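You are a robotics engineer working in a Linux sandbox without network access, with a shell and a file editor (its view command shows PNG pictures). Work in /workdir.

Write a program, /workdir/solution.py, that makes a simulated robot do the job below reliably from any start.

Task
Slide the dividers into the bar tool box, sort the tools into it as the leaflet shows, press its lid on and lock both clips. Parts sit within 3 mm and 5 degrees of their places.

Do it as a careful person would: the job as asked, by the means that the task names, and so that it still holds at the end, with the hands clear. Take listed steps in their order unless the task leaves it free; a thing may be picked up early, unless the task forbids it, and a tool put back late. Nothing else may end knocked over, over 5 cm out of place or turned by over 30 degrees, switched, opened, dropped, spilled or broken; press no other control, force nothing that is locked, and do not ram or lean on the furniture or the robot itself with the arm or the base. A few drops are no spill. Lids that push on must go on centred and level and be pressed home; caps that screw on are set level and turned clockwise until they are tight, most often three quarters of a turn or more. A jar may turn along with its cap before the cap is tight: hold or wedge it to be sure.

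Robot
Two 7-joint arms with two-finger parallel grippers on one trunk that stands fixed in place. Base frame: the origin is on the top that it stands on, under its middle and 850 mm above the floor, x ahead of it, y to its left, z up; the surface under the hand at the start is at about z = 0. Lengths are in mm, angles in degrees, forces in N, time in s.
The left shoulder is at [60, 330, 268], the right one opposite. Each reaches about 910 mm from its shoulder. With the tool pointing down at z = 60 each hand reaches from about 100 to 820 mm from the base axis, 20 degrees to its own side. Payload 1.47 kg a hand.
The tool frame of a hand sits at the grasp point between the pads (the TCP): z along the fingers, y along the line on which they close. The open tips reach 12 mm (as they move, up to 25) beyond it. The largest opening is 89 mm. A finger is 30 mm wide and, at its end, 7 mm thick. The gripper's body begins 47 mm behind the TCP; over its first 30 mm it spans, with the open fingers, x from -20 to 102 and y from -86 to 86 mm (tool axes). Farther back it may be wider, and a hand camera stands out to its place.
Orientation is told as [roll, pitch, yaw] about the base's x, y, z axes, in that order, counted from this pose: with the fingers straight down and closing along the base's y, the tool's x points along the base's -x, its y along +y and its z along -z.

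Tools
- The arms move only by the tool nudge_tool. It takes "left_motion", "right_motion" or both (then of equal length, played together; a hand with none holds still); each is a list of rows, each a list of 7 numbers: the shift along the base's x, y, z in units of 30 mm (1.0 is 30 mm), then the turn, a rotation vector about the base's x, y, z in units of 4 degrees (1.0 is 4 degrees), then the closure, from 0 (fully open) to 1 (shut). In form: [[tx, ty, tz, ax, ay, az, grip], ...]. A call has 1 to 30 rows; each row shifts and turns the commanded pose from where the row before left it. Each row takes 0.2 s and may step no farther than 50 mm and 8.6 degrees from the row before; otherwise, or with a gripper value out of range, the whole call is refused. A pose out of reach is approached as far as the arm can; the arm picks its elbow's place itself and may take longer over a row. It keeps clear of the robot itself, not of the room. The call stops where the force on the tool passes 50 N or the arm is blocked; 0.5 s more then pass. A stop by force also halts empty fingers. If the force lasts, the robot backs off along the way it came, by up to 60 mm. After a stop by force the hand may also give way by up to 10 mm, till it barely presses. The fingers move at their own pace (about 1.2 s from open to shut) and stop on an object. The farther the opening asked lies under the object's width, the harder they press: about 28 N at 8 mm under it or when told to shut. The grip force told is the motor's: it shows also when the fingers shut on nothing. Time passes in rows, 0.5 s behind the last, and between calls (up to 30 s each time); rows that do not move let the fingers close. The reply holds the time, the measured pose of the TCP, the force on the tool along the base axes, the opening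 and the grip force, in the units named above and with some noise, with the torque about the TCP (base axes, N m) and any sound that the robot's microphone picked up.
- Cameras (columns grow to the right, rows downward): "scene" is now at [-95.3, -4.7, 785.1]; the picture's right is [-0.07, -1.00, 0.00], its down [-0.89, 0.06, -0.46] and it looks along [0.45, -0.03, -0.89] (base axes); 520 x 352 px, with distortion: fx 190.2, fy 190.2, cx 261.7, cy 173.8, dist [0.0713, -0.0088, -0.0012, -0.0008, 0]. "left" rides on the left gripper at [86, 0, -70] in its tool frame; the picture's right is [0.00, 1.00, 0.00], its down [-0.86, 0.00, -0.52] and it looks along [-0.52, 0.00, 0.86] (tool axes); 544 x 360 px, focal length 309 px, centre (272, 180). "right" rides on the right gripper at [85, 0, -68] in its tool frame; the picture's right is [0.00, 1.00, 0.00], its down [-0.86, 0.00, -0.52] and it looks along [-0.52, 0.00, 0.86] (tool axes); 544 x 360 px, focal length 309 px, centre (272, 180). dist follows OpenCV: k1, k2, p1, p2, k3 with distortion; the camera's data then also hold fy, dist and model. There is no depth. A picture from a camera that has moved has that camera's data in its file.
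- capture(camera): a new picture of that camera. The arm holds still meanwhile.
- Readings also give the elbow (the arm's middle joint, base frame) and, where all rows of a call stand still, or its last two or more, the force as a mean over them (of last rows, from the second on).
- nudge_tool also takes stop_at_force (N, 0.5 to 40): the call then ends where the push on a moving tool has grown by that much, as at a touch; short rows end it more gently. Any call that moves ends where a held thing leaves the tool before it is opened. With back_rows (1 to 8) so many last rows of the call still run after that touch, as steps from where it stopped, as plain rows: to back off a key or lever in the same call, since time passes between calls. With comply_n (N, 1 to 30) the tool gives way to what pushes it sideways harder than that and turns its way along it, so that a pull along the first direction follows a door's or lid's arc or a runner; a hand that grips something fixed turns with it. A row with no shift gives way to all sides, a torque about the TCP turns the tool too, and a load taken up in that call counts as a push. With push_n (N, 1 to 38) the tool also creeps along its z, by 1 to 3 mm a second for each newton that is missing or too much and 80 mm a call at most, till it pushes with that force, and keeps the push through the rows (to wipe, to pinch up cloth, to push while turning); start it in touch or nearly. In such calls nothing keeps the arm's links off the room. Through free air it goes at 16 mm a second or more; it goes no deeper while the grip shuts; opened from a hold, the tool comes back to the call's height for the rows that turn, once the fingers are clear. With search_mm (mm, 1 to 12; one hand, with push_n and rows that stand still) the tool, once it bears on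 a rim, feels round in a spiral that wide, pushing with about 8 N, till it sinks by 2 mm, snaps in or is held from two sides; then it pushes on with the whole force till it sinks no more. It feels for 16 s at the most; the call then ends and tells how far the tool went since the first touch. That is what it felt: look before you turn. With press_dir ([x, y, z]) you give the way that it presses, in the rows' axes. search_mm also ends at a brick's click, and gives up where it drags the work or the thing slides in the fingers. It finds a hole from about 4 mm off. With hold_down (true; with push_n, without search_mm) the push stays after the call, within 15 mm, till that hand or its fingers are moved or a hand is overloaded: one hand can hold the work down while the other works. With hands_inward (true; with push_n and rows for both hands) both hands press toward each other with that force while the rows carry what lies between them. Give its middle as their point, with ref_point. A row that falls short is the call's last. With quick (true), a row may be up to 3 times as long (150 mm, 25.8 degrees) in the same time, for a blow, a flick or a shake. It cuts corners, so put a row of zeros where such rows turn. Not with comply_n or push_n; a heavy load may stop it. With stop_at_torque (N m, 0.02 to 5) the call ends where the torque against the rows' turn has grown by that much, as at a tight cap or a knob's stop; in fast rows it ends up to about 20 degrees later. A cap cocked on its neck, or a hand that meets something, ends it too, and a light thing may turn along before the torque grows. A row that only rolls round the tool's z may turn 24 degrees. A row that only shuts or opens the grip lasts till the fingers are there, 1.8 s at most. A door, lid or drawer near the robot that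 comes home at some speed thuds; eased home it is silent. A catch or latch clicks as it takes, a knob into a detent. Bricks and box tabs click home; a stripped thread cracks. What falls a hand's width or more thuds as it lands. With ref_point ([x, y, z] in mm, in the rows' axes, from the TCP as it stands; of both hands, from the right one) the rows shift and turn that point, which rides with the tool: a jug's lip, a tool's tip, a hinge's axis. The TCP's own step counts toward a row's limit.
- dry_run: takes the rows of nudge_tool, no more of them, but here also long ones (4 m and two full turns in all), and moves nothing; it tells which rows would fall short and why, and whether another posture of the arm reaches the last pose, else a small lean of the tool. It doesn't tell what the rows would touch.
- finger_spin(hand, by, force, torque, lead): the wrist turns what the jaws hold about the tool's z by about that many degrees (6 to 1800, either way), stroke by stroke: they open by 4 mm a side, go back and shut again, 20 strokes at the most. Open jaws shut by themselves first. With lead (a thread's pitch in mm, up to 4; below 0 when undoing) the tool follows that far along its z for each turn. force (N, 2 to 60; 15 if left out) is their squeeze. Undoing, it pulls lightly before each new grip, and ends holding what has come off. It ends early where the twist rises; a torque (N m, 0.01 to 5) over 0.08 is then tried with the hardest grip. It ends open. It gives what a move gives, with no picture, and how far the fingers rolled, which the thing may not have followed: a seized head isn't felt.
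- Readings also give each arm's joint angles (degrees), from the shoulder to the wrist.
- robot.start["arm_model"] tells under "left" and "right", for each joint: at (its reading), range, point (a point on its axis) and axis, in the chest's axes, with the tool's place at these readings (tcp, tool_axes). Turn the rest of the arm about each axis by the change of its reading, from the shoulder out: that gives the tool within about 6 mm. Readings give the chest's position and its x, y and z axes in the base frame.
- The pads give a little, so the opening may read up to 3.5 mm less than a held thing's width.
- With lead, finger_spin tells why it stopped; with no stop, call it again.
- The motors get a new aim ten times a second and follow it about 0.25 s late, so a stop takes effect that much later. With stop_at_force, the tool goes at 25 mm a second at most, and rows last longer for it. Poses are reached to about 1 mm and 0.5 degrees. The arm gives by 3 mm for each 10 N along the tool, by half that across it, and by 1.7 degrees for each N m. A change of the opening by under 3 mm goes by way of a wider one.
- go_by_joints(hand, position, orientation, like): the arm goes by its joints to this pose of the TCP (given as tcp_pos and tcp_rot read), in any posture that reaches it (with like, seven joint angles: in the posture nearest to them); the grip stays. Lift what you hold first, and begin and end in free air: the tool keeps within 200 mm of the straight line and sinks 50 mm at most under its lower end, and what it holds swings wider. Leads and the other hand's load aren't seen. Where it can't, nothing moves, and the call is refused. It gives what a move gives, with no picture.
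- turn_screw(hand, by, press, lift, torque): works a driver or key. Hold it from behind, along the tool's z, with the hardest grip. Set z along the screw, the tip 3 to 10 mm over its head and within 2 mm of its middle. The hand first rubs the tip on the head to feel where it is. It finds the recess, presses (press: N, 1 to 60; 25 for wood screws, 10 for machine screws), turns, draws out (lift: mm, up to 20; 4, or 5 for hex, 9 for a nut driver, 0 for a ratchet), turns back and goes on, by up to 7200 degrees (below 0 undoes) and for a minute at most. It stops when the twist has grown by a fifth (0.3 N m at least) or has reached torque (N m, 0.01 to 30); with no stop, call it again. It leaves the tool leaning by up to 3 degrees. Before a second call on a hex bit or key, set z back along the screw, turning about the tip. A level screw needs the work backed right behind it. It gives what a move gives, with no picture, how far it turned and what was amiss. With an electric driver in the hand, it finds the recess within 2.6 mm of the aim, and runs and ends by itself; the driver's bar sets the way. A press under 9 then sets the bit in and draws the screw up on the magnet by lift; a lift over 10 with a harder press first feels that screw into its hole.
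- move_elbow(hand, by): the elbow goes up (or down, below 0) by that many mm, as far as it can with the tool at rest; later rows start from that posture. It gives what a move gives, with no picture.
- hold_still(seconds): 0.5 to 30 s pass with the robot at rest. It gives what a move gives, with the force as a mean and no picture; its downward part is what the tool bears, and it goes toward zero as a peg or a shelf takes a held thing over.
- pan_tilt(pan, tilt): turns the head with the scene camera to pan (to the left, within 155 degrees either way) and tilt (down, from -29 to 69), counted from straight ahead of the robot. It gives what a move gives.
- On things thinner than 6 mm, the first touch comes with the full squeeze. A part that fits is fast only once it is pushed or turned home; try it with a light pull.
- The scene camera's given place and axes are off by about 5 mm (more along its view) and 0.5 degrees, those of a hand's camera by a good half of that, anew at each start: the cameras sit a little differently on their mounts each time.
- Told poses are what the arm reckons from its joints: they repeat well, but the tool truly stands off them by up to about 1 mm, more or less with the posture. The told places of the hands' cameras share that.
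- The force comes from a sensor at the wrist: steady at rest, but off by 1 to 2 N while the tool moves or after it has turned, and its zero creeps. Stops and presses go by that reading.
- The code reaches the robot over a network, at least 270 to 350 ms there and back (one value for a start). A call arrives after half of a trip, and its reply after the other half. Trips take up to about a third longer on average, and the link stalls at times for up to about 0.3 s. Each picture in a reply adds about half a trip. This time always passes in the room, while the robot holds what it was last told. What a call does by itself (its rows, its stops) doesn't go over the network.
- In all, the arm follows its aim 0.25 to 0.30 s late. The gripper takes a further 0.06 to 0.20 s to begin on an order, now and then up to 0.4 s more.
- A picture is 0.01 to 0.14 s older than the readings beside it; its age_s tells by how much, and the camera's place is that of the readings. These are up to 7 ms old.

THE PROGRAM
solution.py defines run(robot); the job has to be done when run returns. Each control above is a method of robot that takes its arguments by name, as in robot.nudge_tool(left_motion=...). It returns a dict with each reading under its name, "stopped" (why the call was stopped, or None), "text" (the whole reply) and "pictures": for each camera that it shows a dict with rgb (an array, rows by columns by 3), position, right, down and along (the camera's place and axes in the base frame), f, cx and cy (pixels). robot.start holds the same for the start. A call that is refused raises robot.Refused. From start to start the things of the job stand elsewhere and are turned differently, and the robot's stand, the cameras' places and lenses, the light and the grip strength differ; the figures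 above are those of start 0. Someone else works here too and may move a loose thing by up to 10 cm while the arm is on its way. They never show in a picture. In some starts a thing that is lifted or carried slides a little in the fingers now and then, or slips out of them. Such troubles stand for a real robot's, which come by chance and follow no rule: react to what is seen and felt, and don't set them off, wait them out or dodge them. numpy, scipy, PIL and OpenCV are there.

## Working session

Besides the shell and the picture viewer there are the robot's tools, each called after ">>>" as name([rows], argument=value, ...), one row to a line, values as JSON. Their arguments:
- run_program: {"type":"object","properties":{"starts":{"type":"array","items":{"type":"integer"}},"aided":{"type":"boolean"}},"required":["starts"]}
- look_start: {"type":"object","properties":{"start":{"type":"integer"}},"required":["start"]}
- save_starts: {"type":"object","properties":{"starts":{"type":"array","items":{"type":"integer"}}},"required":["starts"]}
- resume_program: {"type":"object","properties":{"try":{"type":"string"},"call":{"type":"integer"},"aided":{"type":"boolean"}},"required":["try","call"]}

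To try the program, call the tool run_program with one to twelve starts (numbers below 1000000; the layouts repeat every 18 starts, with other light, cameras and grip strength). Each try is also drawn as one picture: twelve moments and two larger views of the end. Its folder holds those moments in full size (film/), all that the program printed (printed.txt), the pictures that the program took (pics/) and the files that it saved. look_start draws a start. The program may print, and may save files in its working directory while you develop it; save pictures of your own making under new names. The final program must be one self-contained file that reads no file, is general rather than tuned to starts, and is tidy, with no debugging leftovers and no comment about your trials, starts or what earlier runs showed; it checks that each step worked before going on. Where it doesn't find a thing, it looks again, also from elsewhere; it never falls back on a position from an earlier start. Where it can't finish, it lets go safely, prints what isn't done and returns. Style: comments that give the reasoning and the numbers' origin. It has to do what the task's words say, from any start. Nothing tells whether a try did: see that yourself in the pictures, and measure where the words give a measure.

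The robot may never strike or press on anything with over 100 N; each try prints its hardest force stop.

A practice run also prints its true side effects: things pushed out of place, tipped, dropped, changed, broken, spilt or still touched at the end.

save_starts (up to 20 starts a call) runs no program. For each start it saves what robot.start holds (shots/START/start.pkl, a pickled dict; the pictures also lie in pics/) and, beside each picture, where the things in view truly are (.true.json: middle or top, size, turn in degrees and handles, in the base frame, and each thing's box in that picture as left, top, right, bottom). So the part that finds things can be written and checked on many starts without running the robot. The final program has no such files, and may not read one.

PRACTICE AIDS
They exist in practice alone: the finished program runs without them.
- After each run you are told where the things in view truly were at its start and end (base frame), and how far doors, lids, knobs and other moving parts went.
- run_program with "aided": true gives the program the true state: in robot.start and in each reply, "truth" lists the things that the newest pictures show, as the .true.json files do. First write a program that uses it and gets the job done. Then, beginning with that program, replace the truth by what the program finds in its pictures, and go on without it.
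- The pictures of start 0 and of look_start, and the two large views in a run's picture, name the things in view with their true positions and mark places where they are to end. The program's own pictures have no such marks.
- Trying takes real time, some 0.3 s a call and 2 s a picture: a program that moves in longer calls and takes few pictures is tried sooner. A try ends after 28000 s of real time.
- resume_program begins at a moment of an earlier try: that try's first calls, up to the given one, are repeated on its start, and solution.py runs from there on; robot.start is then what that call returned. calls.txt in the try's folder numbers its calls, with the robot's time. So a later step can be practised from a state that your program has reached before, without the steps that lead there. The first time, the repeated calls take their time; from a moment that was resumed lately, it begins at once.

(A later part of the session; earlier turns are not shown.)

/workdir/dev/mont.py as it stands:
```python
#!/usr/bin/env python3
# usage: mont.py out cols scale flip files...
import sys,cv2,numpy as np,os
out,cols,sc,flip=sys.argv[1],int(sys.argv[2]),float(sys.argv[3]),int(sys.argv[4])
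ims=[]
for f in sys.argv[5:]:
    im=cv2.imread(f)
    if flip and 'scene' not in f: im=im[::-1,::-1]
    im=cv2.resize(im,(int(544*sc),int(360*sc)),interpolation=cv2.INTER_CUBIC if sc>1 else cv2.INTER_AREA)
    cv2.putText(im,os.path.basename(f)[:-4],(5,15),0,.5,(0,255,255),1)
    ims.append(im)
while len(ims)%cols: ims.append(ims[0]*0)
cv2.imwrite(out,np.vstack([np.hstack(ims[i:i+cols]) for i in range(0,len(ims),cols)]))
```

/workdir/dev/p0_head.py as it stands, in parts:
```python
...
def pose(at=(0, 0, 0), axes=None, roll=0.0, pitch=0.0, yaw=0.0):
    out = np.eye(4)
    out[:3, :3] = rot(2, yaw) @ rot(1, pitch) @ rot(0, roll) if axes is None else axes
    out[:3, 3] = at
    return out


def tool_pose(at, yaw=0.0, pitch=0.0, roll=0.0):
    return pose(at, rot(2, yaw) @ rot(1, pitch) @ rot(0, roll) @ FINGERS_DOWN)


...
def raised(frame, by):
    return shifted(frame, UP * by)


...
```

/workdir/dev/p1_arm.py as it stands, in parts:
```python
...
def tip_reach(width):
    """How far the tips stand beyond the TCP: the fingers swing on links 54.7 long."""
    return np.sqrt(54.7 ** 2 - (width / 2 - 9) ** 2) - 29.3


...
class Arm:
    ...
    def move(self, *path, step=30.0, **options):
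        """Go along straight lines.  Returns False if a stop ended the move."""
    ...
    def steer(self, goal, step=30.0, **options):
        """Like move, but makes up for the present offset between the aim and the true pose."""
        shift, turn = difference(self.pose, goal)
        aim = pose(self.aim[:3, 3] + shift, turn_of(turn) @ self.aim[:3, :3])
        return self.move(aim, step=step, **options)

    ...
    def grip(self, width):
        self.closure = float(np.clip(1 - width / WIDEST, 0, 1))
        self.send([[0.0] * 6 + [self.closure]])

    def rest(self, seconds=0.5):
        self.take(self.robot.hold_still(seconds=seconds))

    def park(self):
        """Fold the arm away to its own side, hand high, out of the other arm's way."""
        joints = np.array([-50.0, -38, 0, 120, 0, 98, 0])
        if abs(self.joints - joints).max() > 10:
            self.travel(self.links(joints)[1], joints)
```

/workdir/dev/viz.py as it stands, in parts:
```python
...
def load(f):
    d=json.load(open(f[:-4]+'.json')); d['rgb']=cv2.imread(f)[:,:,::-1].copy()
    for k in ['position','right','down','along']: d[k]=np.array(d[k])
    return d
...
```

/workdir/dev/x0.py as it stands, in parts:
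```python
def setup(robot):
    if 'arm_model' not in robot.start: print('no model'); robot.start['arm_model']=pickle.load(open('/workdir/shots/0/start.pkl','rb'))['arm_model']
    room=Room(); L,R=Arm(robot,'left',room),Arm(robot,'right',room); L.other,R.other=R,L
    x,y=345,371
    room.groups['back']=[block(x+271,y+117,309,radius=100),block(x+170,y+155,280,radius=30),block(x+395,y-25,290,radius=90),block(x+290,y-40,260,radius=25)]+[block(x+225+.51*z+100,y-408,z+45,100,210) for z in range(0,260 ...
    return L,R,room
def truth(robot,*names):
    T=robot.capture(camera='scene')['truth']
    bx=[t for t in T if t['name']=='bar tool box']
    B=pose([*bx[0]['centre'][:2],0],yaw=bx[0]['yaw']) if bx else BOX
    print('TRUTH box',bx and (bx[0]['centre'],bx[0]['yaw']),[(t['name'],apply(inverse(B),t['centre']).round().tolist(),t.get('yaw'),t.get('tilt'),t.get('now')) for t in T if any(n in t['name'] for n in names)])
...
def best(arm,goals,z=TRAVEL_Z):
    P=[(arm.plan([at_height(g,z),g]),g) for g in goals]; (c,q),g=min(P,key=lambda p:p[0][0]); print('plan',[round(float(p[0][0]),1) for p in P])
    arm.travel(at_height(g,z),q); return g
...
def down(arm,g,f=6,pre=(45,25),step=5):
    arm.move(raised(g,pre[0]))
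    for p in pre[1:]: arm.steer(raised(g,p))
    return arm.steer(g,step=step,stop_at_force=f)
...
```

View /tmp/m.png

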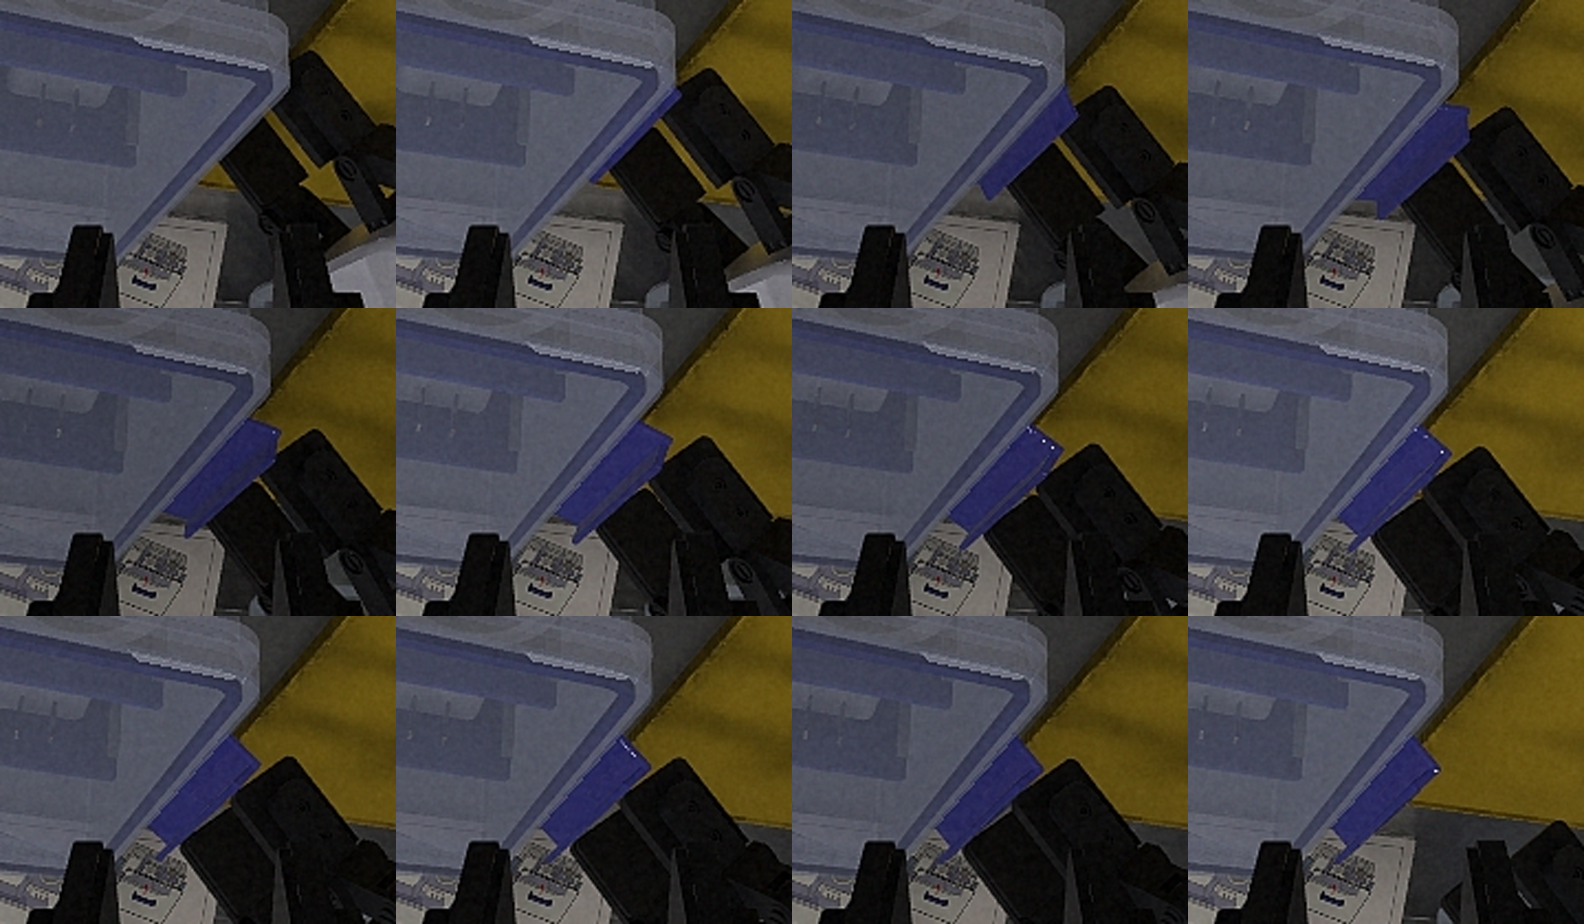

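```bash
cd /workdir/dev; cat > x9.py <<'E'
def run(robot):
    global BOX
    BOX=pose([331,-70,0],yaw=-91)
    L,R,room=setup(robot); L.closure=1-44/89; R.closure=1-30/89
    L.park()
    g=best(R,[BOX@tool_pose([25,0,124.5],180)]); down(R,g,5); R.grip(0); R.move(raised(R.aim,-6),step=2); R.rest()
    def shot(): robot.capture(camera='left')
    tip=tip_reach(44); E=BOX@pose(yaw=180)
    f=lambda u,z: E@tool_pose([u,0,z],0,40)@pose([-15,0,-tip])
    best(L,[f(175,38)]); L.move(f(175,38)); L.steer(f(146,38),step=5); shot()
    P=[(146,48)]+[(130.5+22*np.sin(np.radians(a)),70+22*np.cos(np.radians(a))) for a in (125,105,85,65,45,25,10)]+[(u,90) for u in (131,128,125,122,119)]
    for p in P:
        ok=L.move(f(*p),step=2,stop_at_force=20); L.rest(); print(np.round(p),'R',R.force,R.pose[:3,3]); truth(robot,'clip'); shot()
    L.move(f(170,110)); truth(robot,'lid'); shot()
E
cat p0_head.py p1_arm.py x0.py x9.py dbg.py > ../solution.py
```

```text
(no output)
```

>>> resume_program(try="runs/014_start0", call=302, aided=true)

```text
start 0: the program ran to its end; ended at 570 s after 67 calls; force stops 0; side effects: tb lid is still touched; picture: runs/016_start0/film.png
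truly, at the start (base frame, mm): bar tool box middle [333.0, -66.0, 43.0], turned -90.0 degrees; long divider middle [345.0, 371.0, 34.0], turned 0.0 degrees; cross divider middle [420.0, 331.0, 34.0], turned 0.0 degrees; cross divider middle [270.0, 331.0, 34.0], turned 0.0 degrees; short divider middle [250.0, 291.0, 34.0], turned 0.0 degrees; sticker roll middle [270.0, 237.0, 26.0], turned -90.0 degrees; spare charger middle [511.0, 55.0, 29.0], turned 47.0 degrees; cased whisk middle [564.0, 282.0, 53.0], turned -8.0 degrees; straw bundle middle [336.0, -253.0, 15.0], turned -5.0 degrees; straw bundle middle [319.0, -290.0, 15.0], turned -5.0 degrees; small measuring cup middle [87.0, 31.0, 24.0], turned -180.0 degrees; small measuring cup middle [301.0, 447.0, 24.0], turned 71.0 degrees; small measuring cup middle [461.0, 136.0, 30.0], turned -79.0 degrees; tool box lid middle [314.0, -410.0, 24.0], turned -5.0 degrees; right lid clip middle [333.0, -204.0, 58.0], turned to 149.5 degrees (shut 0.0, open 150.0); tool box leaflet middle [666.0, -37.0, 133.0], turned -91.0 degrees
truly, at the end (base frame, mm): bar tool box middle [332.0, -71.0, 43.0], turned -91.0 degrees; long divider middle [374.0, -70.0, 32.0], turned -91.0 degrees; cross divider middle [307.0, -110.0, 32.0], turned 0.0 degrees; cross divider middle [307.0, -29.0, 32.0], turned 0.0 degrees; short divider middle [307.0, 11.0, 32.0], turned -91.0 degrees; sticker roll middle [274.0, 12.0, 24.0], turned -180.0 degrees; spare charger middle [340.0, 9.0, 33.0], turned -91.0 degrees; cased whisk middle [305.0, -154.0, 31.0], turned -91.0 degrees; straw bundle middle [391.0, -73.0, 13.0], turned 89.0 degrees; straw bundle middle [411.0, -77.0, 13.0], turned 89.0 degrees; small measuring cup middle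 [305.0, -70.0, 56.0], turned 74.0 degrees; small measuring cup middle [306.0, -69.0, 42.0], turned 25.0 degrees; small measuring cup middle [306.0, -69.0, 28.0], turned -141.0 degrees; tool box lid middle [332.0, -71.0, 97.0], turned 89.0 degrees; left lid clip middle [334.0, 58.0, 85.0], turned to -0.0 degrees (shut 0.0, open 150.0); left tool tray middle [345.0, 255.0, 10.0], turned -90.0 degrees
truly, parts that move: right lid clip turns from 0 (shut) to 150 (open) degrees: 149.5 at the start, 149.5 to 150 on the way, 150 at the end; left lid clip turns from 0 (shut) to 150 (open) degrees: 150 at the start, -0 to 150 on the way, -0 at the end
```

```bash
cd /workdir/runs/016_start0; cut -c1-250 log.txt | grep -v captu | sed 's/the force on the tool changed.*//' | grep -E "TRUTH|hold|heard|REF|Err|^\[|NoWay"; tail -1 calls.txt; python3 ../../dev/mont.py /tmp/m.png 4 .7 1 $(ls pics/*left.png | sort | grep -v 000_ | tail -15 | sed -n '1p;4p;6p;8p;10p;12p;14p;15p')
```

```text
   #8 hold_ r {'seconds': 0.5} t=506.3 [331.2,-94.0,124.1] [-0.1,-0.2,88.9] F[-2.8,-2.2,12.1] T[-0.2,0.09,-0.13] w=14.1/28.0
   #14 hold_ l {'seconds': 0.5} t=517.6 [334.0,103.4,57.3] [0.0,39.9,89.1] F[0.4,1.9,-1.1] T[0.02,0.0,-0.02] w=44.1/0.2
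[146  48] R [-2.2 -2.2 12. ] [331.5 -93.7 124.1]
TRUTH box ([331.0, -70.0, 43.0], -91.0) [('left lid clip', [-139.0, 1.0, 58.0], None, None, 147.9), ('right lid clip', [138.0, 0.0, 58.0], None, None, 150.0)]
   #18 hold_ l {'seconds': 0.5} t=522.0 [333.9,107.2,65.9] [0.0,39.6,89.2] F[1.1,5.4,-3.5] T[0.15,-0.02,-0.05] w=44.1/0.1
[149.  57.] R [-2.2 -2.6 12.2] [331.6 -93.8 124.1]
TRUTH box ([331.0, -70.0, 43.0], -91.0) [('left lid clip', [-143.0, 1.0, 62.0], None, None, 127.6), ('right lid clip', [138.0, 0.0, 58.0], None, None, 150.0)]
   #22 hold_ l {'seconds': 0.5} t=526.3 [333.8,110.3,72.5] [0.0,39.7,89.2] F[0.8,5.1,-1.9] T[0.12,0.01,-0.01] w=44.1/0.0
[152.  64.] R [-2.2 -3.  12.2] [331.6 -94.  124. ]
TRUTH box ([331.0, -70.0, 43.0], -91.0) [('left lid clip', [-144.0, 0.0, 66.0], None, None, 109.9), ('right lid clip', [138.0, 0.0, 58.0], None, None, 150.0)]
   #26 hold_ l {'seconds': 0.5} t=530.4 [333.9,110.8,81.8] [0.0,39.9,89.2] F[-0.1,5.8,0.4] T[0.01,0.05,-0.01] w=44.1/0.1
[152.  72.] R [-1.8 -3.2 12.3] [331.4 -94.1 124.2]
TRUTH box ([331.0, -70.0, 43.0], -91.0) [('left lid clip', [-145.0, 0.0, 72.0], None, None, 87.1), ('right lid clip', [138.0, 0.0, 58.0], None, None, 150.0)]
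   #30 hold_ l {'seconds': 0.5} t=534.6 [334.3,108.4,89.6] [0.0,40.0,89.1] F[-1.1,4.6,2.2] T[-0.04,0.04,0.02] w=44.1/0.7
[150.  79.] R [-1.4 -3.5 11.9] [331.5 -94.2 124.2]
TRUTH box ([332.0, -70.0, 43.0], -91.0) [('left lid clip', [-143.0, -0.0, 77.0], None, None, 67.6), ('right lid clip', [139.0, -1.0, 58.0], None, None, 150.0)]
   #34 hold_ l {'seconds': 0.5} t=538.8 [334.3,103.3,96.5] [-0.1,40.1,89.0] F[-1.2,3.2,3.2] T[-0.07,0.04,-0.01] w=44.5/0.3
[146.  86.] R [-1.2 -3.3 12.1] [331.7 -94.2 124.2]
TRUTH box ([332.0, -70.0, 43.0], -91.0) [('left lid clip', [-140.0, -0.0, 81.0], None, None, 46.4), ('right lid clip', [139.0, -1.0, 58.0], None, None, 150.0)]
   #38 hold_ l {'seconds': 0.5} t=543.0 [334.7,96.9,101.2] [0.0,40.2,89.0] F[-1.5,2.9,4.2] T[-0.08,0.03,-0.01] w=44.5/0.2
[140.  90.] R [-1.2 -3.6 12. ] [331.8 -94.2 124.2]
TRUTH box ([332.0, -70.0, 43.0], -91.0) [('left lid clip', [-136.0, -0.0, 84.0], None, None, 27.5), ('right lid clip', [139.0, -1.0, 58.0], None, None, 150.0)]
   #42 hold_ l {'seconds': 0.5} t=547.0 [334.8,92.8,103.3] [0.1,40.2,89.0] F[-2.5,5.7,5.8] T[-0.05,0.06,-0.06] w=44.8/2.3
[134.  92.] R [-0.8 -3.2 11.8] [331.9 -94.2 124.2]
TRUTH box ([332.0, -70.0, 43.0], -91.0) [('left lid clip', [-133.0, -0.0, 85.0], None, None, 16.7), ('right lid clip', [139.0, -1.0, 58.0], None, None, 150.0)]
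   #46 hold_ l {'seconds': 0.5} t=550.8 [334.4,88.2,100.4] [-0.3,40.0,88.7] F[-0.5,4.6,2.9] T[0.02,-0.07,0.1] w=44.1/0.1 heard: click
[131  90] R [ 0.4 -2.8  9.9] [331.9 -94.3 124.2]
TRUTH box ([332.0, -70.0, 43.0], -91.0) [('left lid clip', [-129.0, -0.0, 85.0], None, None, -0.0), ('right lid clip', [139.0, 0.0, 58.0], None, None, 150.0)]
   #50 hold_ l {'seconds': 0.5} t=554.6 [333.9,88.2,99.7] [-0.2,39.7,88.9] F[-0.1,8.0,2.0] T[0.04,0.0,-0.04] w=44.1/0.4
[128  90] R [-0.5 -4.  12. ] [332.1 -94.3 124.1]
TRUTH box ([332.0, -70.0, 43.0], -91.0) [('left lid clip', [-129.0, -0.0, 85.0], None, None, -0.0), ('right lid clip', [139.0, 0.0, 58.0], None, None, 150.0)]
   #54 hold_ l {'seconds': 0.5} t=558.4 [334.0,86.6,99.2] [0.0,39.9,89.1] F[-0.5,13.2,3.0] T[0.04,0.0,-0.12] w=44.8/1.4
[125  90] R [-0.4 -7.  13. ] [332.2 -95.7 124.1]
TRUTH box ([332.0, -72.0, 43.0], -91.0) [('left lid clip', [-129.0, 1.0, 85.0], None, None, -0.0), ('right lid clip', [138.0, 0.0, 58.0], None, None, 150.0)]
   #58 hold_ l {'seconds': 0.5} t=562.2 [334.4,85.0,99.4] [0.1,39.9,89.2] F[-1.1,17.2,4.6] T[0.02,0.05,-0.2] w=45.2/2.5
[122  90] R [  0.3 -10.1  13.6] [332.4 -96.9 124.1]
TRUTH box ([333.0, -73.0, 43.0], -91.0) [('left lid clip', [-129.0, -0.0, 85.0], None, None, -0.0), ('right lid clip', [138.0, -1.0, 58.0], None, None, 150.0)]
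   #62 hold_ l {'seconds': 0.5} t=566.0 [334.4,83.7,99.4] [0.1,39.9,89.2] F[-1.0,20.0,4.9] T[0.01,0.02,-0.25] w=45.2/3.7
[119  90] R [  0.7 -12.6  14.5] [332.6 -98.  124. ]
TRUTH box ([333.0, -74.0, 43.0], -91.0) [('left lid clip', [-129.0, -0.0, 85.0], None, None, -0.0), ('right lid clip', [139.0, -1.0, 58.0], None, None, 150.0)]
TRUTH box ([332.0, -71.0, 43.0], -91.0) [('tool box lid', [0.0, 0.0, 97.0], 89.0, 0, None), ('left lid clip', [-129.0, -0.0, 85.0], None, None, -0.0), ('right lid clip', [138.0, 0.0, 58.0], None, None, 150.0)]
369 569.5 s capture
```

View /tmp/m.png

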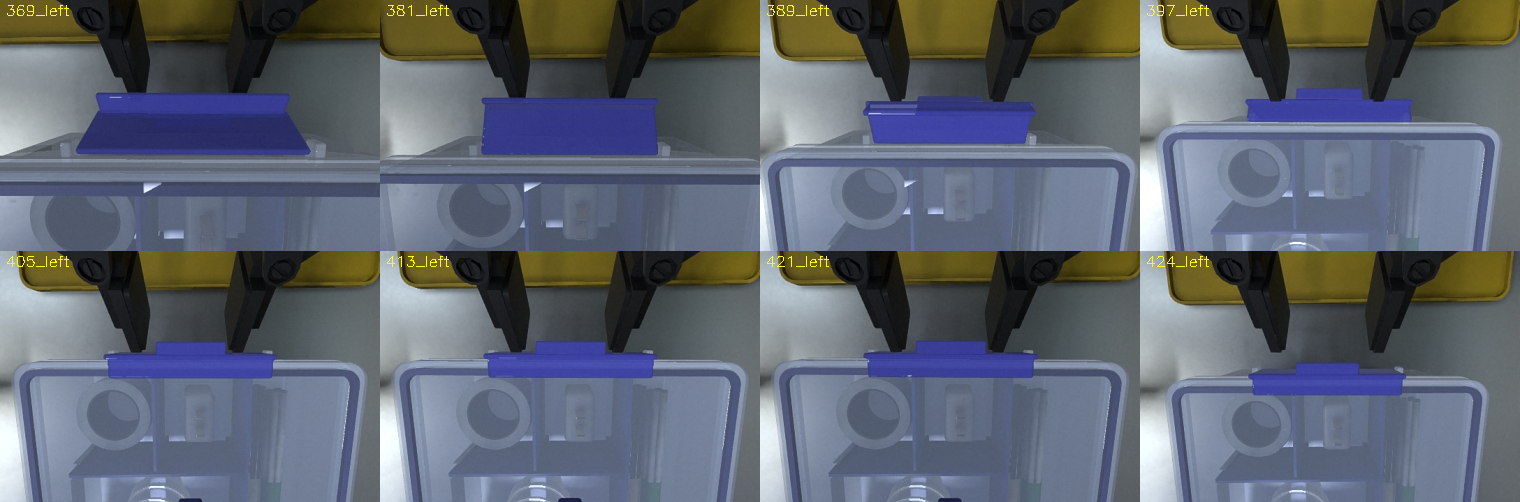

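```bash
cd /workdir/dev
python3 - <<'E'
import json,glob,numpy as np,pickle
np.set_printoptions(precision=0,suppress=True,linewidth=250)
A={}
for s in range(18):
    T={}
    for f in glob.glob(f'../shots/{s}/pics/*.true.json'):
        for t in json.load(open(f))['things']: T[(t['name'],tuple(t['centre']))]=t
    T=list(T.values()); A[s]=T
    g=lambda n:[tuple(int(v) for v in t['centre'][:2])+((int(t['yaw']),) if n in('tool box','charger','leaflet','straw') else ()) for t in T if t['name'].endswith(n) or t['name'].startswith(n) and n!='tool box']
    print(s,*[n[:4]+str(g(n)).replace(' ','')[1:-1] for n in ('tool box','leaflet','long','roll','charger','whisk','cup','straw','lid')])
pickle.dump(A,open('truth18.pkl','wb'))
E
```

```text
0 tool(333,-66,-90) leaf(666,-37,-91) long(345,371) roll(270,237) char(511,55,47) whis(564,282) cup(87,31),(301,447),(461,136) stra(336,-253,-5),(319,-290,-5) lid(314,-410)
1 tool(243,-99,-4) leaf(624,7,-93) long(345,371) roll(116,70) char(267,152,-72) whis(278,489) cup(99,206),(386,55),(424,237) stra(433,-101,-93),(368,-292,-4) lid(365,-412)
2 tool(310,-167,-84) leaf(681,-99,-92) long(357,286) roll(146,170) char(101,-58,-84) whis(377,183) cup(273,53),(477,52),(507,-116) stra(326,-348,-1),(312,-385,-1) lid(316,-505)
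3 tool(309,-175,-176) leaf long(345,271) roll(270,137) char(233,364,-30) whis(437,137) cup(223,47),(371,-4),(466,35) stra(342,-348,-11),(321,-383,-11) lid(305,-502)
4 tool(317,-15,91) leaf long(345,421) roll(368,536) char(451,216,-39) whis(262,536) cup(233,256),(70,82),(485,74) stra(310,-202,0),(296,-239,0) lid(302,-359),(616,538)
5 tool(358,-161,-95) leaf long(345,271) roll(79,-128) char(502,-154,119) whis(568,166) cup(109,60),(316,360),(462,36) stra(339,-355,3),(327,-394,3) lid(340,-514)
6 tool(356,-80,-15) leaf long(345,371) roll(350,276) char(316,89,60) whis(568,266) cup(220,96),(125,123),(470,147) stra(350,-247,-1),(335,-285,-1) lid(339,-405)
7 tool(259,-118,179) leaf long(345,371) roll(352,467) char(541,241,157) whis(388,184) cup(98,150),(288,50),(485,-78) stra(358,-257,1),(345,-295,1) lid(353,-415)
8 tool(246,-59,146) leaf long(345,371) roll(238,479) char(312,147,11) whis(542,285) cup(224,157),(458,148),(230,243) stra(353,-253,0),(339,-291,0) lid(345,-411),(616,488)
9 tool(379,-60,18) leaf long(364,355) roll(22,197) char(353,444,155) whis(135,104) cup(248,147),(343,142),(444,224) stra(385,-243,-2),(370,-280,-2) lid(372,-401),(616,488)
10 tool(289,-200,170) leaf long(295,271) roll(497,170) char(274,-26,142) whis(400,145) cup(191,90),(6,149),(324,353) stra(296,-356,0),(283,-394,0) lid(289,-514),(566,388)
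11 tool(217,-91,-96) leaf(591,-80,-93) long(307,336) roll(110,206) char(388,136,149) whis(400,-48) cup(228,114),(434,245),(313,124) stra(285,-302,2),(272,-340,2) lid(282,-460),(566,438)
12 tool(394,-154,-80) leaf(634,-166,-90) long(345,271) roll(317,65) char(40,131,57) whis(425,169) cup(153,-69),(224,64),(574,205) stra(338,-352,-3),(322,-389,-3) lid(323,-509)
13 tool(318,-60,-89) leaf long(295,371) roll(192,170) char(422,141,-36) whis(233,453) cup(36,140),(285,157),(116,32) stra(288,-239,2),(275,-277,2) lid(284,-397)
14 tool(203,-126,-177) leaf(596,-122,-90) long(295,321) roll(193,158) char(392,-69,-75) whis(28,203) cup(235,390),(182,25),(427,215) stra(293,-274,-2),(278,-311,-2) lid(279,-431)
15 tool(333,-34,-86) leaf long(332,407) roll(240,280) char(171,-142,122) whis(415,277) cup(127,46),(266,184),(450,198) stra(344,-256,-3),(329,-293,-3) lid(329,-413)
16 tool(232,-72,6) leaf long(345,371) roll(290,246) char(376,201,84) whis(424,267) cup(325,485),(460,166),(58,88) stra(353,-253,0),(339,-291,0) lid(345,-411),(616,488)
17 tool(346,-156,-93) leaf long(345,271) roll(104,-8) char(69,135,76) whis(398,52) cup(188,-232),(334,353),(295,71) stra(363,-350,-1),(491,-163,-95) lid(352,-508),(616,388)
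```

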